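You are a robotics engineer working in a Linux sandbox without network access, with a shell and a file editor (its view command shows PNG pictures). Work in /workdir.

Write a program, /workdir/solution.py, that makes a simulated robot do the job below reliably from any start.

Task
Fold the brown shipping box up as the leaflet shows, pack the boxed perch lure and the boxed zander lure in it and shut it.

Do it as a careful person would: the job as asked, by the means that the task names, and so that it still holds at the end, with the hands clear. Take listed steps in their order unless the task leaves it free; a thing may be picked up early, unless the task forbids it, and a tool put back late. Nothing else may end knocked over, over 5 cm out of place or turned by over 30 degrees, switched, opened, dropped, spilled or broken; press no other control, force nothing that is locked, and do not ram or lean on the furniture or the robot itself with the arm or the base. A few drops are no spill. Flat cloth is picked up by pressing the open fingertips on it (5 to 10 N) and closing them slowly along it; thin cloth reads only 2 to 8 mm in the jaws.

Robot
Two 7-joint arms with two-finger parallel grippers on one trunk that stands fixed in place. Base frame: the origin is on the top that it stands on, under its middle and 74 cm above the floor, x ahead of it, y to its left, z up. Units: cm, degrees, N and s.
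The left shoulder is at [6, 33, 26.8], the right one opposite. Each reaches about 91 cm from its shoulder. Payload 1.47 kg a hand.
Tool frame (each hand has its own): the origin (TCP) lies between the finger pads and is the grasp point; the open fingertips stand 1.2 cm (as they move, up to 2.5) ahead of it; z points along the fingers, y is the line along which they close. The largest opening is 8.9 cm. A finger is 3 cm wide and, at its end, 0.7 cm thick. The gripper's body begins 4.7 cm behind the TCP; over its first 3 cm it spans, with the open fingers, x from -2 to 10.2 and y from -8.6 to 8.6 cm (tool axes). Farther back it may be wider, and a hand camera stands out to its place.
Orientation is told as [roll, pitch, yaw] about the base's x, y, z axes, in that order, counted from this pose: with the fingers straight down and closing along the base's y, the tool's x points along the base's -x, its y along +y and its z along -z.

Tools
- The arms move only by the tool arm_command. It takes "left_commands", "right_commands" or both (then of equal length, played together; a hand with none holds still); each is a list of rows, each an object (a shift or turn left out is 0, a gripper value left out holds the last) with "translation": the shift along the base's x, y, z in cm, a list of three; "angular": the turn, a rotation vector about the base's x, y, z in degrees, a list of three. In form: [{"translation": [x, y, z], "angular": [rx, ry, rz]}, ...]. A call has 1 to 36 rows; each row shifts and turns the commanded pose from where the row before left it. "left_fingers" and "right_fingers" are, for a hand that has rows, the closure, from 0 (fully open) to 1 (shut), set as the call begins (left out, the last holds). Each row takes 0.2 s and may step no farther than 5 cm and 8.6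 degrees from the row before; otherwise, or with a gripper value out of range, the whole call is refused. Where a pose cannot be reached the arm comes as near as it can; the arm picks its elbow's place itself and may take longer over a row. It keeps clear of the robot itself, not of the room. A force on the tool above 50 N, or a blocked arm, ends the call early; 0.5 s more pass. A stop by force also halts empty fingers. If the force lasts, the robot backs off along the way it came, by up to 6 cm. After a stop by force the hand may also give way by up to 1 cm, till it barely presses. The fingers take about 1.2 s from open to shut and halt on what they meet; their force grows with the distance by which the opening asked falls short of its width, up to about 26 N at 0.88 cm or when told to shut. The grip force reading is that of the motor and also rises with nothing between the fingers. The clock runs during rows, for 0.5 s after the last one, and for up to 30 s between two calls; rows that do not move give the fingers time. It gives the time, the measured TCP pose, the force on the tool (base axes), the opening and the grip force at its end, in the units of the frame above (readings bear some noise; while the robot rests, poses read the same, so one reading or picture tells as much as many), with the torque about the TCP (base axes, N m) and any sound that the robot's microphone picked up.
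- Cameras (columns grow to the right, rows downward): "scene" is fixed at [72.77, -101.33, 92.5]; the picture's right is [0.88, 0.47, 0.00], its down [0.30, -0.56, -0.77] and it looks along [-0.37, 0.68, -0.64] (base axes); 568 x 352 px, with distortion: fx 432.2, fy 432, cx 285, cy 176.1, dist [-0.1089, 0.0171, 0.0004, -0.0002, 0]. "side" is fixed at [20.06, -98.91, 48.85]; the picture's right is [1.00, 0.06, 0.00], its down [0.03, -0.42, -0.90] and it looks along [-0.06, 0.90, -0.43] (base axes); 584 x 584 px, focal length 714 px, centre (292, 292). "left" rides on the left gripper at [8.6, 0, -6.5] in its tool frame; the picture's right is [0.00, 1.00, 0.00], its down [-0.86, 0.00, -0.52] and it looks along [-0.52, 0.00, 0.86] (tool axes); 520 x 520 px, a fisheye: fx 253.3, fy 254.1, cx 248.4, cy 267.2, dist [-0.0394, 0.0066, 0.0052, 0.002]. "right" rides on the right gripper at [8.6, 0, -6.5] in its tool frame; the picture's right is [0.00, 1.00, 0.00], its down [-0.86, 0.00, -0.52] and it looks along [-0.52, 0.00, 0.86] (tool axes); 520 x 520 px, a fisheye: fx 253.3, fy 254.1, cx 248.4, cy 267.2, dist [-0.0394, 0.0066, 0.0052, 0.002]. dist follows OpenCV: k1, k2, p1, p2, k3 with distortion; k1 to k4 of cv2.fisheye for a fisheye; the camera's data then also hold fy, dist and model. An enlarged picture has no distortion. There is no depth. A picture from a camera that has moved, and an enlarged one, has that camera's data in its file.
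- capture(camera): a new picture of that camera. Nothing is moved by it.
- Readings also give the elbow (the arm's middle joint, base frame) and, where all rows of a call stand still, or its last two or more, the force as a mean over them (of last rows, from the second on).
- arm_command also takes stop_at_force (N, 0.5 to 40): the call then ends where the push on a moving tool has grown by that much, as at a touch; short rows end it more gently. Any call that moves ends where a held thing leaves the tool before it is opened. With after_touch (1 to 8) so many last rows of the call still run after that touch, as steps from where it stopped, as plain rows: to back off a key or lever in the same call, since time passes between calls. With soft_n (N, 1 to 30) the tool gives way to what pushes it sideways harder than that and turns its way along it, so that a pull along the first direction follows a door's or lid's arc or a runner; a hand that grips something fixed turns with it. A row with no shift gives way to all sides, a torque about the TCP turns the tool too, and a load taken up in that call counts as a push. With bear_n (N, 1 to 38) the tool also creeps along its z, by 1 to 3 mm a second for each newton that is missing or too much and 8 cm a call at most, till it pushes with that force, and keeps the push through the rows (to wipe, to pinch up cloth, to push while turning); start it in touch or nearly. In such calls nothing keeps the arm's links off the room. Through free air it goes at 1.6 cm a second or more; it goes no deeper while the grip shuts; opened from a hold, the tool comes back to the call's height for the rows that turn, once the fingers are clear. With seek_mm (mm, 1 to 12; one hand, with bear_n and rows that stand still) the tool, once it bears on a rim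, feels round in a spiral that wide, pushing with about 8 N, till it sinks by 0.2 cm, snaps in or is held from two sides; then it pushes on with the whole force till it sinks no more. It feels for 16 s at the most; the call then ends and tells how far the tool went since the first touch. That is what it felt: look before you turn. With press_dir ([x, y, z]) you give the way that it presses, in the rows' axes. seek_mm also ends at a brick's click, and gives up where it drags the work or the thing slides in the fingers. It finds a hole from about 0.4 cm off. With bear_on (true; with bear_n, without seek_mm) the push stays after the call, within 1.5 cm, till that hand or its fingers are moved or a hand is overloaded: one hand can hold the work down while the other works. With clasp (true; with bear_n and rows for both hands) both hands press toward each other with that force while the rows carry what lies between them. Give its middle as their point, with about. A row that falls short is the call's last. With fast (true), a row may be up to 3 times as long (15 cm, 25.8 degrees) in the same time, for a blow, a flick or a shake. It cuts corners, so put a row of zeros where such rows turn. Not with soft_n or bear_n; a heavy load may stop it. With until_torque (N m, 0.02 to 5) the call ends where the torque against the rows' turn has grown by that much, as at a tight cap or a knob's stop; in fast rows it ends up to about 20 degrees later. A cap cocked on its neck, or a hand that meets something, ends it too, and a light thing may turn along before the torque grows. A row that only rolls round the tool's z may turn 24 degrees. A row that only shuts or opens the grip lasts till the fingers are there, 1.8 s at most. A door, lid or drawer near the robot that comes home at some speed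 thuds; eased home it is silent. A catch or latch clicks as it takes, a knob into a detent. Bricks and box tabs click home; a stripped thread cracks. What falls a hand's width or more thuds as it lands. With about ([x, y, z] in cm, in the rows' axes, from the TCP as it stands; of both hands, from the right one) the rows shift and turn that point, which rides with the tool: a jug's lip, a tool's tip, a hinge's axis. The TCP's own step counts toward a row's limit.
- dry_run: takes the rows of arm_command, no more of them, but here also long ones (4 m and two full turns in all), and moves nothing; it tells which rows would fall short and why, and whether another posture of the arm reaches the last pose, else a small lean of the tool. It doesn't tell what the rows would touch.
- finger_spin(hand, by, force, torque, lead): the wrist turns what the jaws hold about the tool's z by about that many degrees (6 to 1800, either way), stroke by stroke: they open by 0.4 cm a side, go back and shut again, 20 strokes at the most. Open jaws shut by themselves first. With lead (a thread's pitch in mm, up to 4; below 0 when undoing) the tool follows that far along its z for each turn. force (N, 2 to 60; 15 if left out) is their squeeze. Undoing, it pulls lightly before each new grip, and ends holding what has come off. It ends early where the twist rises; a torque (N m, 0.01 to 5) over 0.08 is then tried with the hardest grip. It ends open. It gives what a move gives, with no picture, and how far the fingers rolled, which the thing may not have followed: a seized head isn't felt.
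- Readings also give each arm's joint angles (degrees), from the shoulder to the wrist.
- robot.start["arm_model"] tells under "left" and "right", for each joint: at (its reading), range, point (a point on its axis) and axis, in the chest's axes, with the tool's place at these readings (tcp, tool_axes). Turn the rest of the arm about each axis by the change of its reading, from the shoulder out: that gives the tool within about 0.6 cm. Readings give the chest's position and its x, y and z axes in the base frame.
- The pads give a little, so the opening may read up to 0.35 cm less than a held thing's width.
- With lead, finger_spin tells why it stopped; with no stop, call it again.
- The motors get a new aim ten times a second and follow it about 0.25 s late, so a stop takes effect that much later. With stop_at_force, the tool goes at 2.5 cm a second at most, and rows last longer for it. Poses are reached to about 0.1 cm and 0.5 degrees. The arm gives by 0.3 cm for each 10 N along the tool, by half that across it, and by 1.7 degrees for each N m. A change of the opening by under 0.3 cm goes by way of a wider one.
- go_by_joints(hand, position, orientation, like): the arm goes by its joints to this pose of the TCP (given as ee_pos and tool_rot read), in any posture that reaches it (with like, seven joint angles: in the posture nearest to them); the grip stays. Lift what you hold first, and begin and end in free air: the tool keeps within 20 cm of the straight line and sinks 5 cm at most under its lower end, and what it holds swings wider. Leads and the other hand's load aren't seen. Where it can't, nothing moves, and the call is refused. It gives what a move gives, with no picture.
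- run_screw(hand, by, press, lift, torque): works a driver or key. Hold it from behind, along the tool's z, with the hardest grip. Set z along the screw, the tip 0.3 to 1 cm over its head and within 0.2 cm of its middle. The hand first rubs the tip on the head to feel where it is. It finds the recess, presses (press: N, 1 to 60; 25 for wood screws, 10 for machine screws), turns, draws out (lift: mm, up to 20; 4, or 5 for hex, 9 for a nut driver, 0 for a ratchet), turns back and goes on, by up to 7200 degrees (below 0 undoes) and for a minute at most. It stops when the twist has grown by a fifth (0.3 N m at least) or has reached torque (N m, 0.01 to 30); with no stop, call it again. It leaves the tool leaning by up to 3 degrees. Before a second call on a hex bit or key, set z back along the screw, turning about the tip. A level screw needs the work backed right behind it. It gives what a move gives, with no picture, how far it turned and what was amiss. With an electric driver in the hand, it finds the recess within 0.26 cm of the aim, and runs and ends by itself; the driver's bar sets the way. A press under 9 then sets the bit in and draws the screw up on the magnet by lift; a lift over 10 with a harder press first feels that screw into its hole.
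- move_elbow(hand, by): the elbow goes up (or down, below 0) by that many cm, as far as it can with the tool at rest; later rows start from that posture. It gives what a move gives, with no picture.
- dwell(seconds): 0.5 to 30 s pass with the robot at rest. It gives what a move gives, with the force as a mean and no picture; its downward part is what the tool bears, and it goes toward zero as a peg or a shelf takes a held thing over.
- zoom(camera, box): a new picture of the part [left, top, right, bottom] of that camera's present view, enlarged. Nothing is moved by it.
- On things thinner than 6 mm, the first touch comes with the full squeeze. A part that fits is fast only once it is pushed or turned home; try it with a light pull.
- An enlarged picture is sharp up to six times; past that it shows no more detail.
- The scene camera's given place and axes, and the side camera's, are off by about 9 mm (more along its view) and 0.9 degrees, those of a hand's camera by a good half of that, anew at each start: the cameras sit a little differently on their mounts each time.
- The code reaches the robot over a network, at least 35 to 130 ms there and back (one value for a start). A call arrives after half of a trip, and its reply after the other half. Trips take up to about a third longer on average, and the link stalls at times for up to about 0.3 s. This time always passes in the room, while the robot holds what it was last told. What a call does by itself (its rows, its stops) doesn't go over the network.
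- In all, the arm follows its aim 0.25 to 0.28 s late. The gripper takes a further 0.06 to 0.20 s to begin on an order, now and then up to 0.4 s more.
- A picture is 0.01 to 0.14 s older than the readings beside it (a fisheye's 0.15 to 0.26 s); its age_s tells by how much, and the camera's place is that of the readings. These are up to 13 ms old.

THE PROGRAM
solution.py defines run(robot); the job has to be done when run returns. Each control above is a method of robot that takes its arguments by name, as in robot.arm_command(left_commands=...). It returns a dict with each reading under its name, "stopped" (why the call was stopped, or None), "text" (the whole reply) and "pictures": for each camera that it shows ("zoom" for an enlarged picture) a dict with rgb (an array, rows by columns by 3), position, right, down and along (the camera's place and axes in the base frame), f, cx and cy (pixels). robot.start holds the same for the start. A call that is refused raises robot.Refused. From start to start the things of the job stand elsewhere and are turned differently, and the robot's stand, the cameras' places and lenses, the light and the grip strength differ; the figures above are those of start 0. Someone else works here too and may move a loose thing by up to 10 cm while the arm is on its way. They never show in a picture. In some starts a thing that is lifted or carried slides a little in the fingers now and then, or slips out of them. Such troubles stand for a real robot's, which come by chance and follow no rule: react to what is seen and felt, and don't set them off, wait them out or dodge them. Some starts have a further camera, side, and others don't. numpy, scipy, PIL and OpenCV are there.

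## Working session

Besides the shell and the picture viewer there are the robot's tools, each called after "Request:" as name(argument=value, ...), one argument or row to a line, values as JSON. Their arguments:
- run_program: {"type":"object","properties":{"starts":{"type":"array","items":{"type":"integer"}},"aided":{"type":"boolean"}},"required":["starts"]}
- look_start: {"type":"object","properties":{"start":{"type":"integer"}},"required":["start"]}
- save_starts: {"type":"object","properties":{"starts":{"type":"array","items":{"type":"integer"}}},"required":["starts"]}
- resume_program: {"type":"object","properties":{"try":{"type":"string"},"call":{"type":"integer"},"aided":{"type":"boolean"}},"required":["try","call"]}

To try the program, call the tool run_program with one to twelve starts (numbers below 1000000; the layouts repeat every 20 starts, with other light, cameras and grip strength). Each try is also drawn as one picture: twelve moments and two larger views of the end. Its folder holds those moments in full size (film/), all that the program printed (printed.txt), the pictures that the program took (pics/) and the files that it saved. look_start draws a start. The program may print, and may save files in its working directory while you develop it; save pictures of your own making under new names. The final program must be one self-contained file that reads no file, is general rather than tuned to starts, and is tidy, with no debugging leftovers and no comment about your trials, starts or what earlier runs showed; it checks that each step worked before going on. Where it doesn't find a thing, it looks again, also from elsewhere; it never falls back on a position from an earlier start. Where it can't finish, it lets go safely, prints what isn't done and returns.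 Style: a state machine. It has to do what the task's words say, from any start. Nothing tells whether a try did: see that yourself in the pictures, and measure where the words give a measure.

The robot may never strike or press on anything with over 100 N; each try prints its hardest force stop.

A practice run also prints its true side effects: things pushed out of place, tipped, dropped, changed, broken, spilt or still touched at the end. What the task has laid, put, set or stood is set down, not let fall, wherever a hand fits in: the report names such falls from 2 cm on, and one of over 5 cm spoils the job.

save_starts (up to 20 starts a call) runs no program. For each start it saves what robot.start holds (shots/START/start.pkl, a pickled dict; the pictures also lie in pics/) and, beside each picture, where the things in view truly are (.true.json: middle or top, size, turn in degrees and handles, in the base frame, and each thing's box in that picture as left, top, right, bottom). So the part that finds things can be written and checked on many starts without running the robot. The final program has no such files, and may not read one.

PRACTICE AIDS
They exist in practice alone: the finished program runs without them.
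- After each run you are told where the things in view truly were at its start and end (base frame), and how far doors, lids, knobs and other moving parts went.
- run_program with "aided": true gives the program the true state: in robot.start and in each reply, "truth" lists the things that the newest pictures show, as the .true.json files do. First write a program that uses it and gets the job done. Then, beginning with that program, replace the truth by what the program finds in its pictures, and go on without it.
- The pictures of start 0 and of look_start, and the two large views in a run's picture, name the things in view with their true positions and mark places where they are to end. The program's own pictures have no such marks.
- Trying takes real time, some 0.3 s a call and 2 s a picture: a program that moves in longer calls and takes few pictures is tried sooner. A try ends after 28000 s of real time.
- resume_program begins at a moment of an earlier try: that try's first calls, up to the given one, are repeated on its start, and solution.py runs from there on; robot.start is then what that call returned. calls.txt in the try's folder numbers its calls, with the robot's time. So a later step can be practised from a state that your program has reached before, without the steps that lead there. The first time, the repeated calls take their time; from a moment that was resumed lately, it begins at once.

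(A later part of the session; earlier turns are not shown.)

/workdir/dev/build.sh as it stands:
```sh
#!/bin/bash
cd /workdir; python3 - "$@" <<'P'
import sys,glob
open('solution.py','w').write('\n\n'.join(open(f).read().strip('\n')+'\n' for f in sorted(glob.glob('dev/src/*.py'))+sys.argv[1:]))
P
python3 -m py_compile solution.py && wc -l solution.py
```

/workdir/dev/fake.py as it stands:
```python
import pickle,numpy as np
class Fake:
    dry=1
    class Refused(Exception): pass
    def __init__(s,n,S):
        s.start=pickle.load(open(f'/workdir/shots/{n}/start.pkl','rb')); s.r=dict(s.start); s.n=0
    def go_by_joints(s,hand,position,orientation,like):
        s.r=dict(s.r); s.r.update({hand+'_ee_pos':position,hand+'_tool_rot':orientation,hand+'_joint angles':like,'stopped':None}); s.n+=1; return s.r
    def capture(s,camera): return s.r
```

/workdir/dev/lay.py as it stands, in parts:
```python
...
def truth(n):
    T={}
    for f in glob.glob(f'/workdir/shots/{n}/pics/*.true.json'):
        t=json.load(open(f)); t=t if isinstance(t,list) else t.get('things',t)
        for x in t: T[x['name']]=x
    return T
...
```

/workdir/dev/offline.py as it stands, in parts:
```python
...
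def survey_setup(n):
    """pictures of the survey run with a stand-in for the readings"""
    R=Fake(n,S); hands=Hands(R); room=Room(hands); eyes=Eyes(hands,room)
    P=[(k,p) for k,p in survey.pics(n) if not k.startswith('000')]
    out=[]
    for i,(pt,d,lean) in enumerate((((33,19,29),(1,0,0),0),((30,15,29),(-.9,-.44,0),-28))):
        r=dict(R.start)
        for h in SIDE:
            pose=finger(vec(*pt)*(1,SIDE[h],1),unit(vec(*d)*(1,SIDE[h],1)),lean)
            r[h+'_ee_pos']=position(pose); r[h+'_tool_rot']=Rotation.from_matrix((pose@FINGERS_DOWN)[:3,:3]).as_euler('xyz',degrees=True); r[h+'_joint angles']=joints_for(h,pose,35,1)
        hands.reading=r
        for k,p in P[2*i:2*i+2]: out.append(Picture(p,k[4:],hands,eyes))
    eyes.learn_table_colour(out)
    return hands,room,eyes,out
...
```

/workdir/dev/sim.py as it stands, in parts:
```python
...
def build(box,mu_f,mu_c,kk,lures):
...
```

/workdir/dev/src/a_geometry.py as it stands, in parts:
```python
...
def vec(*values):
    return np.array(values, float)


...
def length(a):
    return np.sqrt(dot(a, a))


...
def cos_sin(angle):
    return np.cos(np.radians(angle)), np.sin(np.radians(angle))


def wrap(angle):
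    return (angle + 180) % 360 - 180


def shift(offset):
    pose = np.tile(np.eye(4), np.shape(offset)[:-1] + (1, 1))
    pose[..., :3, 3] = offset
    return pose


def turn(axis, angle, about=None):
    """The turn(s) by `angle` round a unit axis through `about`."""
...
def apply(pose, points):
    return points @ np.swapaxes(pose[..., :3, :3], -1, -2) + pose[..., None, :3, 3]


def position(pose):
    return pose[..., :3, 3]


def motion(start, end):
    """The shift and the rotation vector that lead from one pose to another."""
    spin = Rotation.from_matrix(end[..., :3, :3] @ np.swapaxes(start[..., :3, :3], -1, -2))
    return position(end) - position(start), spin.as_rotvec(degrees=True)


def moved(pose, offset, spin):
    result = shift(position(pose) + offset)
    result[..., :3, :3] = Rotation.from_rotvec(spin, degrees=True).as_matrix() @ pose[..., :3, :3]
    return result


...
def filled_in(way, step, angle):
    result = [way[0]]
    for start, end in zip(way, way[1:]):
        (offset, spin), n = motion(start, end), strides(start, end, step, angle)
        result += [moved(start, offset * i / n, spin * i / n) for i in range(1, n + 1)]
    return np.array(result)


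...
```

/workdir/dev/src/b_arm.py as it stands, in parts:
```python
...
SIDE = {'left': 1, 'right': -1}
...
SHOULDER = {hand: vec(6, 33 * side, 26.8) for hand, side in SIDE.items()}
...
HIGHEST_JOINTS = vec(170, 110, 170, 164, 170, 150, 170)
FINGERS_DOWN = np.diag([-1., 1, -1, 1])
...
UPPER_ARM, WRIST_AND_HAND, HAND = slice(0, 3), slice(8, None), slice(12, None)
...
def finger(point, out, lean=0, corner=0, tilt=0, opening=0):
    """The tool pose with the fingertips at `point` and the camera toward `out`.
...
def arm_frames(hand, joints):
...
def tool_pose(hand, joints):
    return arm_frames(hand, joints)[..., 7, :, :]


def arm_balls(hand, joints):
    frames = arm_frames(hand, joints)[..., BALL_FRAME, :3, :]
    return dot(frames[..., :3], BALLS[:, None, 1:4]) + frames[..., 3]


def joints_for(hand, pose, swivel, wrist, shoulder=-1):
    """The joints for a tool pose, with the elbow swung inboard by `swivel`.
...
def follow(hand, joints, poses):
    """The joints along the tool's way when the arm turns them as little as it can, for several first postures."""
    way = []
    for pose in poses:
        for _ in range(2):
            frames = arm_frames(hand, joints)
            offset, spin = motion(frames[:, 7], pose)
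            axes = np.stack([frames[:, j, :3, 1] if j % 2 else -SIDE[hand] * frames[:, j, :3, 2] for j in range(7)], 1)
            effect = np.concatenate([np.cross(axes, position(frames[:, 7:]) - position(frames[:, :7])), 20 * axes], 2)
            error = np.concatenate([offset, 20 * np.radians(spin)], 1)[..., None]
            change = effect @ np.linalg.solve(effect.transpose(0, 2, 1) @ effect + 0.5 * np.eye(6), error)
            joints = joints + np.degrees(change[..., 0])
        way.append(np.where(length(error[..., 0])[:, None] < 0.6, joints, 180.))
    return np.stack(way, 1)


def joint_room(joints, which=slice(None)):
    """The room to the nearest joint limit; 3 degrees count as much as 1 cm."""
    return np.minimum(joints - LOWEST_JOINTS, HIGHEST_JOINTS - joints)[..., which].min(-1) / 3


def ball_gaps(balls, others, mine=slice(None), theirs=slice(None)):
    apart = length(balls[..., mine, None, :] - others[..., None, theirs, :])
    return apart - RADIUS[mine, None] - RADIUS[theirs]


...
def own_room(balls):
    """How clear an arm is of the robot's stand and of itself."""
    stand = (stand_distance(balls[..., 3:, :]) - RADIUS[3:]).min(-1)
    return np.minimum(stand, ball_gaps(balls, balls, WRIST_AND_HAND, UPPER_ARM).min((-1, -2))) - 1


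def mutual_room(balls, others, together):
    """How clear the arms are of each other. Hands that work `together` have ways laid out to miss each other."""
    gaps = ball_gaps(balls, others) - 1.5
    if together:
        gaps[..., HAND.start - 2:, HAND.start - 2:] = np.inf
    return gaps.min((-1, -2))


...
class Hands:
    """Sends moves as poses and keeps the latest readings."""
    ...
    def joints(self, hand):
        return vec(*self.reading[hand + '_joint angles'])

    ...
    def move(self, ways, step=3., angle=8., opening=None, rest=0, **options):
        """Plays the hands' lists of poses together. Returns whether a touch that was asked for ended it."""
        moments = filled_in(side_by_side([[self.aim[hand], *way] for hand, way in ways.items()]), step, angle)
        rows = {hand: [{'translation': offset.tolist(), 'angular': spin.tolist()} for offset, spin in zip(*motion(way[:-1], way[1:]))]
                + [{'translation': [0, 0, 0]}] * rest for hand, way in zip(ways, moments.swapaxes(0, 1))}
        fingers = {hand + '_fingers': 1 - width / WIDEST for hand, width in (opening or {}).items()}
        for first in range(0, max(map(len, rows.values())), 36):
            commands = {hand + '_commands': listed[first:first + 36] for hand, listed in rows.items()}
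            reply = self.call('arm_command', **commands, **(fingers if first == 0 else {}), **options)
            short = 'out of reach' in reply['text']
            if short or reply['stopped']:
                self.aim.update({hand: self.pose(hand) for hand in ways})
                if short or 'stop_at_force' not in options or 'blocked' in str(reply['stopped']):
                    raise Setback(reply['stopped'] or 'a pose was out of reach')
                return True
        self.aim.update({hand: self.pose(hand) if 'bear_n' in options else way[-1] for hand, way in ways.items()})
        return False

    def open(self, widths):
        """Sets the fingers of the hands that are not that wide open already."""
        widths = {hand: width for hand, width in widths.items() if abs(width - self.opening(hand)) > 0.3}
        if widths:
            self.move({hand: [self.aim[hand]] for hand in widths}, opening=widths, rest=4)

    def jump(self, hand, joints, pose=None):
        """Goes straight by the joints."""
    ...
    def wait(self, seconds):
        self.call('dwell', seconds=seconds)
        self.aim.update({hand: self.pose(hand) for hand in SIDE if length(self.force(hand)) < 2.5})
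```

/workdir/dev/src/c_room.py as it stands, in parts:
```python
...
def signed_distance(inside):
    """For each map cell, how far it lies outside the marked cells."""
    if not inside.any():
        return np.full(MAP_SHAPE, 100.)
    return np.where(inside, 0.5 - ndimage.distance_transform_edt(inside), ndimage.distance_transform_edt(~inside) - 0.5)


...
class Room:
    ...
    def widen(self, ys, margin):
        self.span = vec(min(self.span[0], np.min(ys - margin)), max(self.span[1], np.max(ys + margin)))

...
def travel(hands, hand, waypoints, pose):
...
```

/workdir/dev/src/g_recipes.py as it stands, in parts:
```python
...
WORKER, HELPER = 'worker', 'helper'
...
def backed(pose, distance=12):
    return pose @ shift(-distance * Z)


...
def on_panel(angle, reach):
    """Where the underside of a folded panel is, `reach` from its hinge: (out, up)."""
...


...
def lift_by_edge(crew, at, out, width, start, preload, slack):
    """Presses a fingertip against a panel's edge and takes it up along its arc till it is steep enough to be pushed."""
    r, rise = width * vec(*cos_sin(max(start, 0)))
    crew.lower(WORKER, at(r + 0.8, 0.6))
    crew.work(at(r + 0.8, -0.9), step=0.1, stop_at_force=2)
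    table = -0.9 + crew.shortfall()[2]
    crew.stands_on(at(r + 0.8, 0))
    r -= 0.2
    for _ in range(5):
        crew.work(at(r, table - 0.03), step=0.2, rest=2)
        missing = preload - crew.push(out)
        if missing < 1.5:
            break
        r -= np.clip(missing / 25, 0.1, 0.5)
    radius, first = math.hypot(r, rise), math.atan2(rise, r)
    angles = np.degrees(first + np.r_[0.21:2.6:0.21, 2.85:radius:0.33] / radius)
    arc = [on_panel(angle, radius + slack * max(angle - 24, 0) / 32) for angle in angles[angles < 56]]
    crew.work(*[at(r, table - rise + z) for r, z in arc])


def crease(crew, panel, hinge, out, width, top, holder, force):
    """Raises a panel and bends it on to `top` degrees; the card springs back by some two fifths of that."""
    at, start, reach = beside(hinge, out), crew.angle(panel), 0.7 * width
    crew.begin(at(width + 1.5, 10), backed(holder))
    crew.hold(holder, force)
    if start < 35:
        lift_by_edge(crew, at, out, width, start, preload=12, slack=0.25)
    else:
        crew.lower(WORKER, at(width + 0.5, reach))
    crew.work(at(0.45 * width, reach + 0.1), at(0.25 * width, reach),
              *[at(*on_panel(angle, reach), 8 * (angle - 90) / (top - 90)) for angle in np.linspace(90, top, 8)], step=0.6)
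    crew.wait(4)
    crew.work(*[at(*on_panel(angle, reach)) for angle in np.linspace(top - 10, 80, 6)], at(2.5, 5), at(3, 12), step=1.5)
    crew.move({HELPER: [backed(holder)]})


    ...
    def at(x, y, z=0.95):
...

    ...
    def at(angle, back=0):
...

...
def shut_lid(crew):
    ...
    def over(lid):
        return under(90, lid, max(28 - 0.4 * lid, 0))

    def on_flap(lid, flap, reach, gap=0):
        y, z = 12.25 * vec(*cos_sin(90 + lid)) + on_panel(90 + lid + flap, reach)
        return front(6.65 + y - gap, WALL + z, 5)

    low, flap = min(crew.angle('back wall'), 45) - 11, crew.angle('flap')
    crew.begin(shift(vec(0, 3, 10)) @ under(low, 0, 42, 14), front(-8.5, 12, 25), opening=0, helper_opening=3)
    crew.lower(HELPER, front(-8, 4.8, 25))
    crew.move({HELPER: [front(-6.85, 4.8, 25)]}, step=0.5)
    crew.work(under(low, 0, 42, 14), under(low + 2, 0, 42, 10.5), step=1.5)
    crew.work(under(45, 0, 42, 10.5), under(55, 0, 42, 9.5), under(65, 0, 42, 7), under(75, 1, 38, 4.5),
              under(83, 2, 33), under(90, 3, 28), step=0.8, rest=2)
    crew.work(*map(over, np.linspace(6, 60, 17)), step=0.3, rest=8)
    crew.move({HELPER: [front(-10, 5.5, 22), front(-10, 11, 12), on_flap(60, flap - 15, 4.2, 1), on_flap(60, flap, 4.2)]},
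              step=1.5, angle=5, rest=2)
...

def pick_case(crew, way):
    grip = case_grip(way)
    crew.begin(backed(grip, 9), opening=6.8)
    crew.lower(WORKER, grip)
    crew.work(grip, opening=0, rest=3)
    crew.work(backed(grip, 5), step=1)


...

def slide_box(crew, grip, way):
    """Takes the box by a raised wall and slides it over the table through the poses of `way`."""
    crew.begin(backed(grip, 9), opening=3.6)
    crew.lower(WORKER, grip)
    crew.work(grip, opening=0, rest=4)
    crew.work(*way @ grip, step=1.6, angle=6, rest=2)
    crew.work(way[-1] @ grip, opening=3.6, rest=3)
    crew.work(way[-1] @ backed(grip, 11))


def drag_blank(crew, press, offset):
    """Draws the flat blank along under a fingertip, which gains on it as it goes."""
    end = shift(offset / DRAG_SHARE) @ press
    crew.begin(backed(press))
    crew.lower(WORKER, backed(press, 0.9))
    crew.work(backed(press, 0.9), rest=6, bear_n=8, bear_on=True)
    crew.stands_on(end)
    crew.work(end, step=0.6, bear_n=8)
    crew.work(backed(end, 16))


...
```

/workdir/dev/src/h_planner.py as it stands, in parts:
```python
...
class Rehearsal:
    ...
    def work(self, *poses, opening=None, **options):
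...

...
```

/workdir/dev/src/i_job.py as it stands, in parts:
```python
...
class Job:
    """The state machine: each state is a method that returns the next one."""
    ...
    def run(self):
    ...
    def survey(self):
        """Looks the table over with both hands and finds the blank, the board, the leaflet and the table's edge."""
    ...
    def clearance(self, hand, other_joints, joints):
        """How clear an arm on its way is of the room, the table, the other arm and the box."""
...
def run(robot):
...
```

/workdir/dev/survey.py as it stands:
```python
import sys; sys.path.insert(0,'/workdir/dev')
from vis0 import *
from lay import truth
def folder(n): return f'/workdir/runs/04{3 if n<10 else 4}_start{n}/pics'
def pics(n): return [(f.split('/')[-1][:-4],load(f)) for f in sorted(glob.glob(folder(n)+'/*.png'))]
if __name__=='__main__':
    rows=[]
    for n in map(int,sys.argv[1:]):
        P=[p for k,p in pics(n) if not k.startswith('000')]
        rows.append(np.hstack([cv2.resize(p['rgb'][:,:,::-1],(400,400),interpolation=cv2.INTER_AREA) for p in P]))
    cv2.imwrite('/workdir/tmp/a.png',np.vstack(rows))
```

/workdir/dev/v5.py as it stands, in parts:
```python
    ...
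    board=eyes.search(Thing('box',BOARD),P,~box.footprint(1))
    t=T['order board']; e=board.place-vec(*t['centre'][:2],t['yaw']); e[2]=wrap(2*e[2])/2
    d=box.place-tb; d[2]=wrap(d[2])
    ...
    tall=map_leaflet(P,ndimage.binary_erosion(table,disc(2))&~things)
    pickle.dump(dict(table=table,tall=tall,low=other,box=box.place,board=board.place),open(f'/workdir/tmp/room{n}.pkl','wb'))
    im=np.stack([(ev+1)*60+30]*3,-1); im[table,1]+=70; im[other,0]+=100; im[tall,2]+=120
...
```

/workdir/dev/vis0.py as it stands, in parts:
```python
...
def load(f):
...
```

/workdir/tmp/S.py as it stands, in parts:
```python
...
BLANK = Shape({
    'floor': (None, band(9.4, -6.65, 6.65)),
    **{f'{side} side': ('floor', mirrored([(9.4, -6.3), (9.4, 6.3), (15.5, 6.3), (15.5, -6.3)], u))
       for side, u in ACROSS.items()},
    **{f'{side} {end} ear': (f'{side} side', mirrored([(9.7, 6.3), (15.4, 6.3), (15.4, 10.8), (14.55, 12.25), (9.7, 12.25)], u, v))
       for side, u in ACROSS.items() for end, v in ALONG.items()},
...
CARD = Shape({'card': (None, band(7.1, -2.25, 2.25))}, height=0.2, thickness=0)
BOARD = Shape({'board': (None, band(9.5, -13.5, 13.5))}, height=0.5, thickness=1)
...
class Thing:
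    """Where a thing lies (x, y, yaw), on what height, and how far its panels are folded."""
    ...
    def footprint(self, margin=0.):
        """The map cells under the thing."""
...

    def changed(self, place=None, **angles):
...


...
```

```bash
cd /workdir
cat > dev/dry.py <<'EOF'
"""kinematic dry run of the whole job with oracle eyes"""
import os; os.environ['OMP_NUM_THREADS']=os.environ['OPENBLAS_NUM_THREADS']='1'
from offline import *
np.set_printoptions(precision=1,suppress=True,linewidth=160)
class Kin:
    class Refused(Exception): pass
    def __init__(s,n):
        s.start=pickle.load(open(f'/workdir/shots/{n}/start.pkl','rb')); s.q={h:vec(*s.start[h+'_joint angles']) for h in SIDE}
        s.cmd={h:tool_pose(h,s.q[h]) for h in SIDE}; s.o={h:8.9 for h in SIDE}; s.f={h:0 for h in SIDE}; s.t=0; s.job=None; s.worst={}; s.start=s.reply(); s.calls=0
    def reply(s,text=''):
        r={'stopped':None,'text':text,'clock':s.t}
        for h in SIDE:
            r[h+'_ee_pos']=position(s.cmd[h]); r[h+'_tool_rot']=Rotation.from_matrix((s.cmd[h]@FINGERS_DOWN)[:3,:3]).as_euler('xyz',degrees=True)
            r[h+'_joint angles']=s.q[h]; r[h+'_opening']=s.o[h]; r[h+'_force']=[0,0,s.f[h]]
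        return r
    def watch(s,together):
        b={h:arm_balls(h,s.q[h]) for h in SIDE}
        v={'mutual':mutual_room(b['left'],b['right'],together)}
        for k,f in(('own',lambda h:own_room(b[h])),('room',lambda h:s.job.room.clearance(b[h],True)),('joint',lambda h:joint_room(s.q[h]))): v[k]=min(f(h) for h in SIDE)
        for k in v:
            if s.t>15 and v[k]<s.worst.get(k,(9,))[0]: s.worst[k]=(round(float(v[k]),1),s.job.step.name if s.job.step else '-',together)
    def arm_command(s,**k):
        rows={h:k[h+'_commands'] for h in SIDE if h+'_commands' in k}; s.calls+=1
        for h in rows:
            s.f[h]=k.get('bear_n',0)
            if h+'_fingers' in k:
                w=8.9*(1-k[h+'_fingers']); s.o[h]=4.7 if w==0 and abs(s.o[h]-6.8)<.01 else w
        n=len(next(iter(rows.values()))); assert 0<n<=36
        for i in range(n):
            for h in rows:
                t,a=vec(*rows[h][i]['translation']),vec(*rows[h][i].get('angular',[0,0,0])); assert length(t)<=5 and length(a)<=8.6
                if length(t)+length(a)==0: continue
                s.cmd[h]=moved(s.cmd[h],t,a); q=follow(h,s.q[h][None],[s.cmd[h]])[0,0]
                if q[0]==180 or joint_room(q)<-1.5: print('   SHORT',h,s.q[h]); s.cmd[h]=tool_pose(h,s.q[h]); return s.reply('out of reach')
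                s.q[h]=q
            s.t+=max(.2,length(t)/2.5 if 'stop_at_force' in k else 0)
            if i%3==0: s.watch(True)
        s.t+=.7; return s.reply()
    def go_by_joints(s,hand,position,orientation,like):
        pose=shift(vec(*position)); pose[:3,:3]=Rotation.from_euler('xyz',orientation,degrees=True).as_matrix(); s.cmd[hand]=pose@FINGERS_DOWN; s.calls+=1
        q=follow(hand,vec(*like)[None],[s.cmd[hand]])[0,0]; s.t+=1+abs(q-s.q[hand]).max()/60
        for s.q[hand] in np.linspace(s.q[hand],q,12): s.watch(False)
        s.f[hand]=0; return s.reply()
    def dwell(s,seconds): s.t+=seconds; s.calls+=1; return s.reply()
def dry(n):
    R=Kin(n); job=R.job=Job(R); M=pickle.load(open(f'/workdir/tmp/room{n}.pkl','rb')); T=survey.truth(n); e=job.eyes; pics=[0]
    def look(*c): R.t+=.5; pics[0]+=len(c) or 2; return []
    def search(thing,P,allowed=True):
        if thing.shape is CARD: t=T[f'boxed {thing.name} lure']; return thing.changed(vec(*t['centre'][:2],t['yaw']))
        if thing.shape is BOARD: t=T['order board']; return thing.changed(vec(*t['centre'][:2],t['yaw']))
        return thing.changed(M['box'])
    def chart(room,eyes,P,box,board):
        room.off_table=signed_distance(M['table']); room.tall=signed_distance(M['tall']); room.low=signed_distance(board.footprint()); room.widen(apply(board.pose,BOARD.outlines[0])[:,1],4.5)
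    e.look=look; e.search=search; e.learn_table_colour=lambda P:0; e.fit=e.measure=lambda t,*a,**k:t; e.quality=lambda *a:(1,100); S.chart=chart
    play=job.play; t0=time.process_time(); log=[]
    def logged(plan,thing):
        if plan: 
            f=getattr(plan.recipe,'func',plan.recipe).__name__
            log.append((f"{f.split('_')[0].upper()}" if f in('slide_box','drag_blank') else ''.join(w[0] for w in job.step.name.split()[2:]) if f!='pick_case' else 'pick')+':'+plan.hands[0][0]+'!'*int(sum(j[5]<0 for j in plan.joints)))
        play(plan,thing)
    job.play=logged; rel=job.relocate
    def relocate():
        r=rel(); log[-1]+=str(tuple(np.round(wrap(job.box.place)).astype(int).tolist())).replace(' ',''); return r
    job.relocate=relocate
    S.print=lambda *a:None if str(a[0]).startswith('Done') else log.append('<<'+str(a[0])+'>>')
    job.run()
    print(n,f'cpu {time.process_time()-t0:.0f}s robot {R.t:.0f}s calls {R.calls} pics {pics[0]}',' '.join(log),'\n    ',{k:v for k,v in R.worst.items() if v[0]<-.3},flush=True)
    return job
if __name__=='__main__':
    for n in map(int,sys.argv[1:]): dry(n)
EOF
cd dev; time python3 dry.py 15
```

```text
   SHORT right [-63.8 -33.9 115.6 131.4  59.   41.9  94.4]
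   SHORT right [-63.8 -33.9 115.6 131.4  59.   41.9  94.4]
   SHORT left [ -97.8  -31.1  105.   143.8 -118.6  -44.1 -127. ]
   SHORT left [ -97.8  -31.1  105.   143.8 -118.6  -44.1 -127. ]
   SHORT left [-114.7  -33.3  133.6  118.8 -132.4  -43.2  -97.7]
   SHORT left [-114.7  -33.3  133.6  118.8 -132.4  -43.2  -97.7]
   SHORT left [-127.8  -40.8  146.8   99.1 -140.9  -47.7  -86.1]
   SHORT left [-127.8  -40.8  146.8   99.1 -140.9  -47.7  -86.1]
15 cpu 46s robot 544s calls 207 pics 77 ls:r! <<Setback: a pose was out of reach.>> <<Not done yet: raise the left side.>> ls:r! <<Setback: a pose was out of reach.>> <<Not done yet: raise the left side.>> rs:l! <<Setback: a pose was out of reach.>> <<Not done yet: raise the right side.>> rs:l! <<Setback: a pose was out of reach.>> <<Not done yet: raise the right side.>> DRAG:l!(39,2,95) ls:r! rs:l! <<Setback: a pose was out of reach.>> <<Not done yet: raise the right side.>> rs:l! <<Setback: a pose was out of reach.>> <<Not done yet: raise the right side.>> SLIDE:l(45,-1,95) rs:l! <<Setback: a pose was out of reach.>> <<Not done yet: raise the right side.>> rs:l! <<Setback: a pose was out of reach.>> <<Not done yet: raise the right side.>> SLIDE:l(39,-4,75) <<Cannot go on: too many tries to raise the right side.>> <<Not done: raise the right side; fold the right front ear in; fold the right back ear in; fold the left front ear in; fold the left back ear in; fold the front wall; crease the right wing; crease the left wing; crease the flap; raise the back wall; pack the perch lure; pack the zander lure; shut the lid.>> 
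     {}
real	0m46.928s
user	0m46.232s
sys	0m0.644s
```

```bash
cd /workdir/dev; sed -i "s/print('   SHORT',h,s.q\[h\]);/print('   SHORT',h,s.q[h],q,t,a,i,n);/" dry.py; timeout 20 python3 -u dry.py 15 | head -3
```

```text
   SHORT right [-63.8 -33.9 115.6 131.4  59.   41.9  94.4] [180. 180. 180. 180. 180. 180. 180.] [ 0.  -0.   0.9] [-8.  -0.7  0. ] 0 13
   SHORT right [-63.8 -33.9 115.6 131.4  59.   41.9  94.4] [180. 180. 180. 180. 180. 180. 180.] [ 0.  -0.   0.9] [-8.  -0.7  0. ] 0 13
   SHORT left [ -97.8  -31.1  105.   143.8 -118.6  -44.1 -127. ] [180. 180. 180. 180. 180. 180. 180.] [-0.   0.   0.9] [8.  0.7 0. ] 0 13Traceback (most recent call last):
  File "/workdir/dev/dry.py", line 70, in <module>
    for n in map(int,sys.argv[1:]): dry(n)
                                    ~~~^^^
  File "/workdir/dev/dry.py", line 66, in dry
    job.run()
    ~~~~~~~^^
  File "/workdir/tmp/S.py", line 1399, in run
    state = state()
  File "/workdir/tmp/S.py", line 1467, in fold
    self.play(self.plan, self.box)
    ~~~~~~~~~^^^^^^^^^^^^^^^^^^^^^
  File "/workdir/dev/dry.py", line 60, in logged
    play(plan,thing)
    ~~~~^^^^^^^^^^^^
  File "/workdir/tmp/S.py", line 1569, in play
    plan.recipe(Crew(self, plan, thing))
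    ~~~~~~~~~~~^^^^^^^^^^^^^^^^^^^^^^^^^
  File "/workdir/tmp/S.py", line 909, in crease
    crew.work(*[at(*on_panel(angle, reach)) for angle in np.linspace(top - 10, 80, 6)], at(2.5, 5), at(3, 12), step=1.5)
    ~~~~~~~~~^^^^^^^^^^^^^^^^^^^^^^^^^^^^^^^^^^^^^^^^^^^^^^^^^^^^^^^^^^^^^^^^^^^^^^^^^^^^^^^^^^^^^^^^^^^^^^^^^^^^^^^^^^^
  File "/workdir/tmp/S.py", line 1139, in work
    return self.move({WORKER: poses}, opening=None if opening is None else {WORKER: opening}, **options)
           ~~~~~~~~~^^^^^^^^^^^^^^^^^^^^^^^^^^^^^^^^^^^^^^^^^^^^^^^^^^^^^^^^^^^^^^^^^^^^^^^^^^^^^^^^^^^^
  File "/workdir/tmp/S.py", line 1359, in move
    return self.hands.move({self.hand[role]: self.thing.pose @ np.array(way) for role, way in ways.items()},
           ~~~~~~~~~~~~~~~^^^^^^^^^^^^^^^^^^^^^^^^^^^^^^^^^^^^^^^^^^^^^^^^^^^^^^^^^^^^^^^^^^^^^^^^^^^^^^^^^^
                           opening={self.hand[role]: width for role, width in (opening or {}).items()}, **options)
                           ^^^^^^^^^^^^^^^^^^^^^^^^^^^^^^^^^^^^^^^^^^^^^^^^^^^^^^^^^^^^^^^^^^^^^^^^^^^^^^^^^^^^^^^
  File "/workdir/tmp/S.py", line 321, in move
    reply = self.call('arm_command', **commands, **(fingers if first == 0 else {}), **options)
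  File "/workdir/tmp/S.py", line 305, in call
    reply = getattr(self.robot, tool)(**arguments)
  File "/workdir/dev/dry.py", line 34, in arm_command
    if q[0]==180 or joint_room(q)<-1.5: print('   SHORT',h,s.q[h],q,t,a,i,n); s.cmd[h]=tool_pose(h,s.q[h]); return s.reply('out of reach')
                                        ~~~~~^^^^^^^^^^^^^^^^^^^^^^^^^^^^^^^
BrokenPipeError: [Errno 32] Broken pipe
```

```bash
cd /workdir/dev; python3 - <<'EOF'
s=open('src/b_arm.py').read()
s=s.replace("        for _ in range(2):\n            frames = arm_frames(hand, joints)","        for _ in range(3):\n            frames = arm_frames(hand, joints)")
open('src/b_arm.py','w').write(s)
s=open('src/g_recipes.py').read()
old=s[s.index("    crew.work(at(0.45 * width"):s.index("    crew.move({HELPER: [backed(holder)]})")]
new='''    arc = [at(*on_panel(angle, reach), 8 * (angle - 90) / (top - 90)) for angle in np.linspace(90, top, 8)]
    crew.work(at(0.45 * width, reach + 0.1), at(0.25 * width, reach), *arc, step=0.6)
    crew.wait(4)
    crew.work(*arc[-2::-1], at(1, reach), at(2.5, 5), at(3, 12), step=1.5)
'''
s=s.replace(old,new)
open('src/g_recipes.py','w').write(s)
EOF
wc -l src/*.py; (python3 dry.py 15 0 18 &  python3 dry.py 10 5 1; wait)
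```

```text
  130 src/a_geometry.py
  217 src/b_arm.py
   83 src/c_room.py
  115 src/d_things.py
  249 src/e_sight.py
   42 src/f_survey.py
  269 src/g_recipes.py
  222 src/h_planner.py
  273 src/i_job.py
 1600 total
10 cpu 48s robot 280s calls 96 pics 36 DRAG:l!(17,15,92) DRAG:l!(20,3,92) ls:r!! rs:l!! lfei:r!! SLIDE:l!(20,-9,-68) lbei:l!! <<Cannot go on: there is no place for the box where the arms can do the next step.>> <<Not done: fold the right front ear in; fold the right back ear in; fold the front wall; crease the right wing; crease the left wing; crease the flap; raise the back wall; pack the perch lure; pack the zander lure; shut the lid.>> 
     {}
5 cpu 2s robot 14s calls 5 pics 4 <<Cannot go on: there is no place for the box where the arms can do the next step.>> <<Not done: raise the right side; raise the left side; fold the right front ear in; fold the right back ear in; fold the left front ear in; fold the left back ear in; fold the front wall; crease the right wing; crease the left wing; crease the flap; raise the back wall; pack the perch lure; pack the zander lure; shut the lid.>> 
     {}
15 cpu 97s robot 820s calls 289 pics 99 ls:r! rs:l! lfei:r! SLIDE:l(39,5,-75) lbei:l rbei:r rfei:r!! SLIDE:r(33,2,-25) fw:r! f:l lw:l! SLIDE:l(27,11,-105) rw:r SLIDE:r(39,8,-115) bw:r! pick:l pl:l pick:l zl:l SLIDE:r(39,8,-25) l:l <<The box is folded, packed and shut.>> 
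     {}
0 cpu 4s robot 18s calls 7 pics 4 <<Cannot go on: there is no place for the box where the arms can do the next step.>> <<Not done: raise the right side; raise the left side; fold the right front ear in; fold the right back ear in; fold the left front ear in; fold the left back ear in; fold the front wall; crease the right wing; crease the left wing; crease the flap; raise the back wall; pack the perch lure; pack the zander lure; shut the lid.>> 
     {}
18 cpu 3s robot 15s calls 5 pics 4 <<Cannot go on: there is no place for the box where the arms can do the next step.>> <<Not done: raise the right side; raise the left side; fold the right front ear in; fold the right back ear in; fold the left front ear in; fold the left back ear in; fold the front wall; crease the right wing; crease the left wing; crease the flap; raise the back wall; pack the perch lure; pack the zander lure; shut the lid.>> 
     {}
1 cpu 110s robot 850s calls 305 pics 103 DRAG:l(37,-14,80) rs:l ls:r! rfei:l! rbei:l! lfei:r SLIDE:r(43,-5,140) lbei:r SLIDE:r!(40,-11,-40) fw:r! SLIDE:r!(16,-17,-70) lw:l rw:r f:l!! SLIDE:r!(40,-11,-60) bw:l! pick:l! pl:l pick:l! zl:l SLIDE:r(40,-11,-30) l:l! <<The box is folded, packed and shut.>> 
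     {}
```

```bash
cd /workdir/dev; cat > p1.py <<'EOF'
from dry import *
def setup(n):
    R=Kin(n); job=R.job=Job(R); M=pickle.load(open(f'/workdir/tmp/room{n}.pkl','rb')); T=survey.truth(n); room=job.room
    t=T['order board']; board=Thing('box',BOARD,vec(*t['centre'][:2],t['yaw']))
    room.off_table=signed_distance(M['table']); room.tall=signed_distance(M['tall']); room.low=signed_distance(board.footprint()); room.widen(apply(board.pose,BOARD.outlines[0])[:,1],4.5)
    job.box=Thing('box',BLANK,M['box']); job.board=board
    return job,M
if __name__=='__main__':
    job,M=setup(15); job.room.low[:]=100
    for z in(0.3,12):
      for ang in(-90,-50,-20):
        for sw in(0,20,35,50,65):
            r=np.arange(16,50,.5); d=vec(*cos_sin(ang),0)
            P=shift(SHOULDER['left']*(1,1,0)+r[:,None]*d)@finger(z*Z,-d if 0 else np.cross(Z,d))
            q=joints_for('left',P,sw,1); b=arm_balls('left',q)
            f=lambda v:r[np.argmax(v>0)] if (v>0).any() else -1
            print(z,ang,sw,'joint',f(joint_room(q)),'self',f(ball_gaps(b,b,WRIST_AND_HAND,UPPER_ARM).min((-1,-2))-1),'own',f(own_room(b)),'room',f(job.room.clearance(b)),q[28])
EOF
python3 p1.py
```

```text
0.3 -90 0 joint 30.0 self 21.0 own 21.0 room 16.0 [ 90.   -5.1   0.  163.6  -0.   21.5  90. ]
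0.3 -90 20 joint 28.5 self 22.0 own 22.0 room 16.0 [ 17.2 -20.2  82.3 160.8  44.1  29.4  58.8]
0.3 -90 35 joint 27.5 self 21.5 own 21.5 room -1 [ 13.  -35.   88.3 158.5  61.2  40.9  47. ]
0.3 -90 50 joint 26.5 self 21.0 own 21.0 room -1 [ 12.  -50.   89.5 157.2  71.6  53.8  40.7]
0.3 -90 65 joint 26.5 self 20.5 own 20.5 room -1 [ 11.5 -65.   89.5 156.4  79.   67.4  37.3]
0.3 -50 0 joint 30.0 self 21.0 own 21.0 room 16.0 [ 50.   -5.1  -0.  163.6  -0.   21.5  90. ]
0.3 -50 20 joint 28.5 self 22.0 own 22.0 room 16.0 [-22.8 -20.2  82.3 160.8  44.1  29.4  58.8]
0.3 -50 35 joint 27.5 self 21.5 own 21.5 room 16.5 [-27.  -35.   88.3 158.5  61.2  40.9  47. ]
0.3 -50 50 joint 26.5 self 21.0 own 21.0 room 25.0 [-28.  -50.   89.5 157.2  71.6  53.8  40.7]
0.3 -50 65 joint 26.5 self 20.5 own 20.5 room -1 [-28.5 -65.   89.5 156.4  79.   67.4  37.3]
0.3 -20 0 joint 30.0 self 21.0 own 21.0 room 16.0 [ 20.   -5.1   0.  163.6   0.   21.5  90. ]
0.3 -20 20 joint 28.5 self 22.0 own 22.0 room 16.0 [-52.8 -20.2  82.3 160.8  44.1  29.4  58.8]
0.3 -20 35 joint 27.5 self 21.5 own 21.5 room 16.5 [-57.  -35.   88.3 158.5  61.2  40.9  47. ]
0.3 -20 50 joint 26.5 self 21.0 own 21.0 room 22.5 [-58.  -50.   89.5 157.2  71.6  53.8  40.7]
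0.3 -20 65 joint 26.5 self 20.5 own 20.5 room 35.5 [-58.5 -65.   89.5 156.4  79.   67.4  37.3]
12 -90 0 joint 26.5 self 16.0 own 16.0 room 16.0 [ 90.  -27.4   0.  157.4   0.   50.   90. ]
12 -90 20 joint 26.0 self 16.0 own 17.0 room 17.0 [ 56.2 -32.5  34.1 156.6  22.1  53.3  72.4]
12 -90 35 joint 25.0 self 16.0 own 16.0 room 16.0 [ 39.  -41.4  50.3 155.2  36.1  59.7  60.9]
12 -90 50 joint 24.5 self 16.0 own 16.0 room 16.0 [ 27.4 -52.7  59.3 153.7  47.3  68.7  51.5]
12 -90 65 joint 23.5 self 16.0 own 16.0 room -1 [ 18.9 -65.3  63.8 152.3  56.   79.4  44. ]
12 -50 0 joint 26.5 self 16.0 own 16.0 room 16.0 [ 50.  -27.4   0.  157.4   0.   50.   90. ]
12 -50 20 joint 26.0 self 16.0 own 17.0 room 22.5 [ 16.2 -32.5  34.1 156.6  22.1  53.3  72.4]
12 -50 35 joint 25.0 self 16.0 own 16.0 room 24.5 [ -1.  -41.4  50.3 155.2  36.1  59.7  60.9]
12 -50 50 joint 24.5 self 16.0 own 16.0 room 31.5 [-12.6 -52.7  59.3 153.7  47.3  68.7  51.5]
12 -50 65 joint 23.5 self 16.0 own 16.0 room -1 [-21.1 -65.3  63.8 152.3  56.   79.4  44. ]
12 -20 0 joint 26.5 self 16.0 own 16.0 room 22.0 [ 20.  -27.4   0.  157.4   0.   50.   90. ]
12 -20 20 joint 26.0 self 16.0 own 17.0 room 22.5 [-13.8 -32.5  34.1 156.6  22.1  53.3  72.4]
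12 -20 35 joint 25.0 self 16.0 own 16.0 room 24.5 [-31.  -41.4  50.3 155.2  36.1  59.7  60.9]
12 -20 50 joint 24.5 self 16.0 own 16.0 room 31.5 [-42.6 -52.7  59.3 153.7  47.3  68.7  51.5]
12 -20 65 joint 23.5 self 16.0 own 16.0 room 37.5 [-51.1 -65.3  63.8 152.3  56.   79.4  44. ]
```

```bash
cd /workdir; grep -h "SHORT" runs/*/printed.txt | cut -c1-330 | head -12; cat > dev/k1.py <<'EOF'
def run(robot):
    np.set_printoptions(precision=1,suppress=True,linewidth=160)
    hands=Hands(robot); h='left'
    hands.jump('right',joints_for('right',finger(vec(40,-36,30),X),30,1))
    HIGHEST_JOINTS[3]=185
    d=vec(*cos_sin(-35),0); t=np.cross(Z,d); first=True
    for sw,wr in((20,1),(45,1),(35,-1)):
      for cam in(-d,t,d):
        p0=finger(SHOULDER[h]*(1,1,0)+38*d+20*Z,cam); q=joints_for(h,p0,sw,wr)
        if joint_room(q)<0: cam=-cam if cam is t else turn(Z,40*np.sign(q[6]))[:3,:3]@cam; p0=finger(SHOULDER[h]*(1,1,0)+38*d+20*Z,cam); q=joints_for(h,p0,sw,wr)
        if joint_room(q)<0: print('skip',sw,wr,q); continue
        try: travel(hands,h,[q],p0)
        except Setback as e: print(e); continue
        for lean in(-40,-20,0,20):
          for z in(0.3,10):
            way=[hands.aim[h]]+[shift(SHOULDER[h]*(1,1,0)+r*d+z*Z)@turn(t,lean)@finger(0*Z,cam) for r in np.linspace(38-min(lean,0)*.3,10,20)]
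            way=np.concatenate([filled_in(way[:2],4,8),way[2:]]); r=length(position(backed(way,-2.42))[:,:2]-SHOULDER[h][:2])
            rows=[{'translation':o.tolist(),'angular':s.tolist()} for o,s in zip(*motion(way[:-1],way[1:]))]
            rep=robot.dry_run(left_commands=rows); txt=[l for l in rep['text'].split('\n') if not l.startswith(('left_','right_','chest','clock'))]
            Q=follow(h,hands.joints(h)[None],way)[0]; B=arm_balls(h,Q)
            import re
            m=re.search(r'rows? (\d+)',' '.join(txt)); i=int(m.group(1)) if m else len(way)-1
            i=min(i,len(way)-1)
            print(sw,wr,round(cam@d),lean,z,'row',i,f'r {r[i]:.0f}',Q[i],'own',own_room(B[i-1:i+1]),'|',' '.join(txt)[:400 if first else 130]); first=False
EOF
cat > dev/mkonly.sh <<'EOF'
#!/bin/bash
/workdir/dev/build.sh "$@"
EOF
dev/build.sh dev/k1.py
```

```text
  SHORT ['left hand out of reach, approached as far as the arm can: row 4 (row 4: joint 2, 4 at its end (1 is at the shoulder); short by 2.2 cm and 4.0 degrees)']
  SHORT ['left hand out of reach, approached as far as the arm can: row 1 (row 1: joint 2, 4 at its end (1 is at the shoulder); short by 2.4 cm and 2.0 degrees)']
  SHORT ['left hand out of reach, approached as far as the arm can: row 1 (row 1: joint 2, 4 at its end (1 is at the shoulder); short by 0.8 cm and 1.0 degrees)']
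  SHORT ['left hand out of reach, approached as far as the arm can: row 3 (row 3: joint 2, 4 at its end (1 is at the shoulder); short by 0.9 cm and 1.0 degrees)']
  SHORT ["left hand out of reach, approached as far as the arm can: row 3 (row 3: the arm would meet the robot's body; short by 1.2 cm and 2.0 degrees)"]
1642 solution.py
```

Request:
run_program(
  starts=[15],
  aided=true,
)

```text
start 15: the program ran to its end; ended at 50 s after 83 calls; force stops 0; side effects: none; picture: runs/045_start15/film.png
truly, at the start (base frame, cm): brown shipping box middle [33.1, 11.2, 0.2], turned 95.0 degrees; boxed perch lure middle [35.6, 51.5, 1.9], turned 107.0 degrees; brown shipping box inside top [33.0, 11.2, 0.3], turned 95.0 degrees; boxed zander lure middle [27.4, 48.9, 1.9], turned 107.0 degrees; brown shipping box left front ear middle [43.4, -0.4, 0.2], turned to -0.0 degrees (shut 90.0, open 0.0); order board middle [28.2, 49.1, 0.6], turned 107.0 degrees; brown shipping box wall top middle [46.2, 12.3, 0.2], turned to -0.0 degrees (shut 90.0, open 0.0); brown shipping box front wall middle [42.8, 12.0, 0.2], turned to -0.0 degrees (shut 90.0, open 0.0); brown shipping box inner wall middle [49.5, 12.6, 0.2], turned to -0.0 degrees (shut 90.0, open 0.0); brown shipping box left side middle [34.2, -1.2, 0.2], turned to -0.0 degrees (shut 90.0, open 0.0); brown shipping box right front ear middle [41.3, 24.4, 0.2], turned to -0.0 degrees (shut 90.0, open 0.0); boxed roach lure middle [19.2, 46.3, 1.9], turned 107.0 degrees; brown shipping box right side middle [32.1, 23.6, 0.2], turned to -0.0 degrees (shut 90.0, open 0.0); brown shipping box left back ear middle [25.0, -2.0, 0.2], turned to 0.0 degrees (shut 90.0, open 0.0); brown shipping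 box back wall middle [23.4, 10.3, 0.2], turned to -0.0 degrees (shut 90.0, open 0.0); brown shipping box right back ear middle [22.8, 22.8, 0.2], turned to 0.0 degrees (shut 90.0, open 0.0)
truly, at the end (base frame, cm): brown shipping box middle [33.1, 11.2, 0.2], turned 95.0 degrees; boxed perch lure middle [35.6, 51.5, 1.9], turned 107.0 degrees; brown shipping box inside top [33.0, 11.2, 0.3], turned 95.0 degrees; boxed zander lure middle [27.4, 48.9, 1.9], turned 107.0 degrees; brown shipping box front wall middle [42.8, 12.0, 0.2], turned to -0.0 degrees (shut 90.0, open 0.0); brown shipping box wall top middle [46.2, 12.3, 0.2], turned to -0.0 degrees (shut 90.0, open 0.0); brown shipping box inner wall middle [49.5, 12.6, 0.2], turned to -0.0 degrees (shut 90.0, open 0.0); brown shipping box left side middle [34.2, -1.2, 0.2], turned to -0.0 degrees (shut 90.0, open 0.0); brown shipping box left front ear middle [43.4, -0.4, 0.2], turned to -0.0 degrees (shut 90.0, open 0.0); brown shipping box right side middle [32.1, 23.6, 0.2], turned to -0.0 degrees (shut 90.0, open 0.0); brown shipping box back wall middle [23.4, 10.3, 0.2], turned to -0.0 degrees (shut 90.0, open 0.0); brown shipping box right front ear middle [41.3, 24.4, 0.2], turned to -0.0 degrees (shut 90.0, open 0.0); brown shipping box left back ear middle [25.0, -2.0, 0.2], turned to 0.0 degrees (shut 90.0, open 0.0); brown shipping box right back ear middle [22.8, 22.8, 0.2], turned to 0.0 degrees (shut 90.0, open 0.0); brown shipping box lid middle [14.3, 9.6, 0.2], turned to -0.0 degrees (shut 90.0, open 0.0); brown shipping box left lid wing middle [14.9, -1.6, 0.2], turned to 0.0 degrees (shut 90.0, open 0.0)
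truly, parts that move: brown shipping box left front ear turns from 90 (shut) to 0 (open) degrees: -0 at the start, -0 to -0 on the way, -0 at the end; brown shipping box wall top turns from 90 (shut) to 0 (open) degrees: -0 at the start, -0 to -0 on the way, -0 at the end; brown shipping box front wall turns from 90 (shut) to 0 (open) degrees: -0 at the start, -0 to -0 on the way, -0 at the end; brown shipping box inner wall turns from 90 (shut) to 0 (open) degrees: -0 at the start, -0 to -0 on the way, -0 at the end; brown shipping box left side turns from 90 (shut) to 0 (open) degrees: -0 at the start, -0 to -0 on the way, -0 at the end; brown shipping box right front ear turns from 90 (shut) to 0 (open) degrees: -0 at the start, -0 to -0 on the way, -0 at the end; brown shipping box right side turns from 90 (shut) to 0 (open) degrees: -0 at the start, -0 to -0 on the way, -0 at the end; brown shipping box left back ear turns from 90 (shut) to 0 (open) degrees: 0 at the start, 0 to 0 on the way, 0 at the end
9 2.4] | left hand would fall short: row 20, 21, 22, 23, 24 (row 20: the arm would meet the robot's body; short by 0.8 cm and 0.0 degrees; 
35 -1 0 0 10 row 19 r 14 [ -27.6  -40.3   40.   163.  -149.2  -54.2 -139.3] own [1.9 0.5] | left hand would fall short: row 19, 20, 21, 22 (row 19: the arm would meet the robot's body; short by 0.8 cm and 0.0 degrees; no c
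35 -1 0 20 0.3 row 23 r 11 [ -83.4  -29.7  107.   155.8 -143.7  -42.3 -137.1] own [3.2 1.7] | left hand would fall short: row 23, 24 (row 23: the arm would meet the robot's body; short by 1.4 cm and 0.0 degrees; no clear pos
35 -1 0 20 10 row 20 r 13 [ -52.3  -25.9   74.3  150.1 -158.4  -59.6 -123.5] own [4.7 3.2] | left hand would fall short: row 20, 21, 22 (row 20: the arm would meet the robot's body; short by 1.5 cm and 0.0 degrees; no clear
35 -1 1 -40 0.3 row 14 r 33 [-168.4    3.   204.3  165.2 -181.    22.5  182.4] own [5.2 3.2] | left hand would fall short: row 14, 18, 19, 20, 21, 22, 23, 24, 25 (row 14: joint 5, 7 at its end (1 is at the shoulder); short by
35 -1 1 -40 10 row 12 r 35 [-143.9   19.6  177.7  158.1 -177.1   -1.5  175.8] own [6.8 4.8] | left hand would fall short: row 12, 13, 14, 15, 16, 17, 18, 19, 20, 21, 22, 23, 24 (row 12: the arm would meet the robot's body; s
35 -1 1 -20 0.3 row 15 r 28 [-58.2 -21.7  74.5 175.9 -69.1 -28.3  55.2] own [ 1.6 -0. ] | left hand would fall short: row 15, 16, 17, 18, 19, 20, 21, 22, 23, 24, 25 (row 15: the arm would meet the robot's body; short by 
35 -1 1 -20 10 row 18 r 17 [ -20.6  -55.8   18.5  175.8 -141.   -49.7  113.5] own [-1.1 -2.8] | left hand would fall short: row 18, 20, 21, 22 (row 18: the arm would meet the robot's body; short by 1.9 cm and 0.0 degrees; no c
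35 -1 1 0 0.3 row 21 r 14 [ -42.1  -19.    59.8  168.6 -141.   -26.6  125.3] own [2.3 0.8] | left hand would fall short: row 21, 24 (row 21: the arm would meet the robot's body; short by 1.4 cm and 0.0 degrees; no clear pos
35 -1 1 0 10 row 19 r 14 [ -31.6  -42.8   42.   163.5 -146.7  -56.   126.6] own [ 1.1 -0.3] | left hand would fall short: row 19, 21, 22 (row 19: the arm would meet the robot's body; short by 0.8 cm and 0.0 degrees; no clear
35 -1 1 20 0.3 row 24 r 10 [ -79.2  -31.3  101.8  159.3 -141.   -42.4  128.4] own [2.4 1. ] | every row is in reach
35 -1 1 20 10 row 20 r 13 [ -54.8  -30.9   74.6  150.7 -154.7  -61.4  140.5] own [3.8 2.4] | left hand would fall short: row 20, 21, 22 (row 20: the arm would meet the robot's body; short by 1.3 cm and 0.0 degrees; another
```

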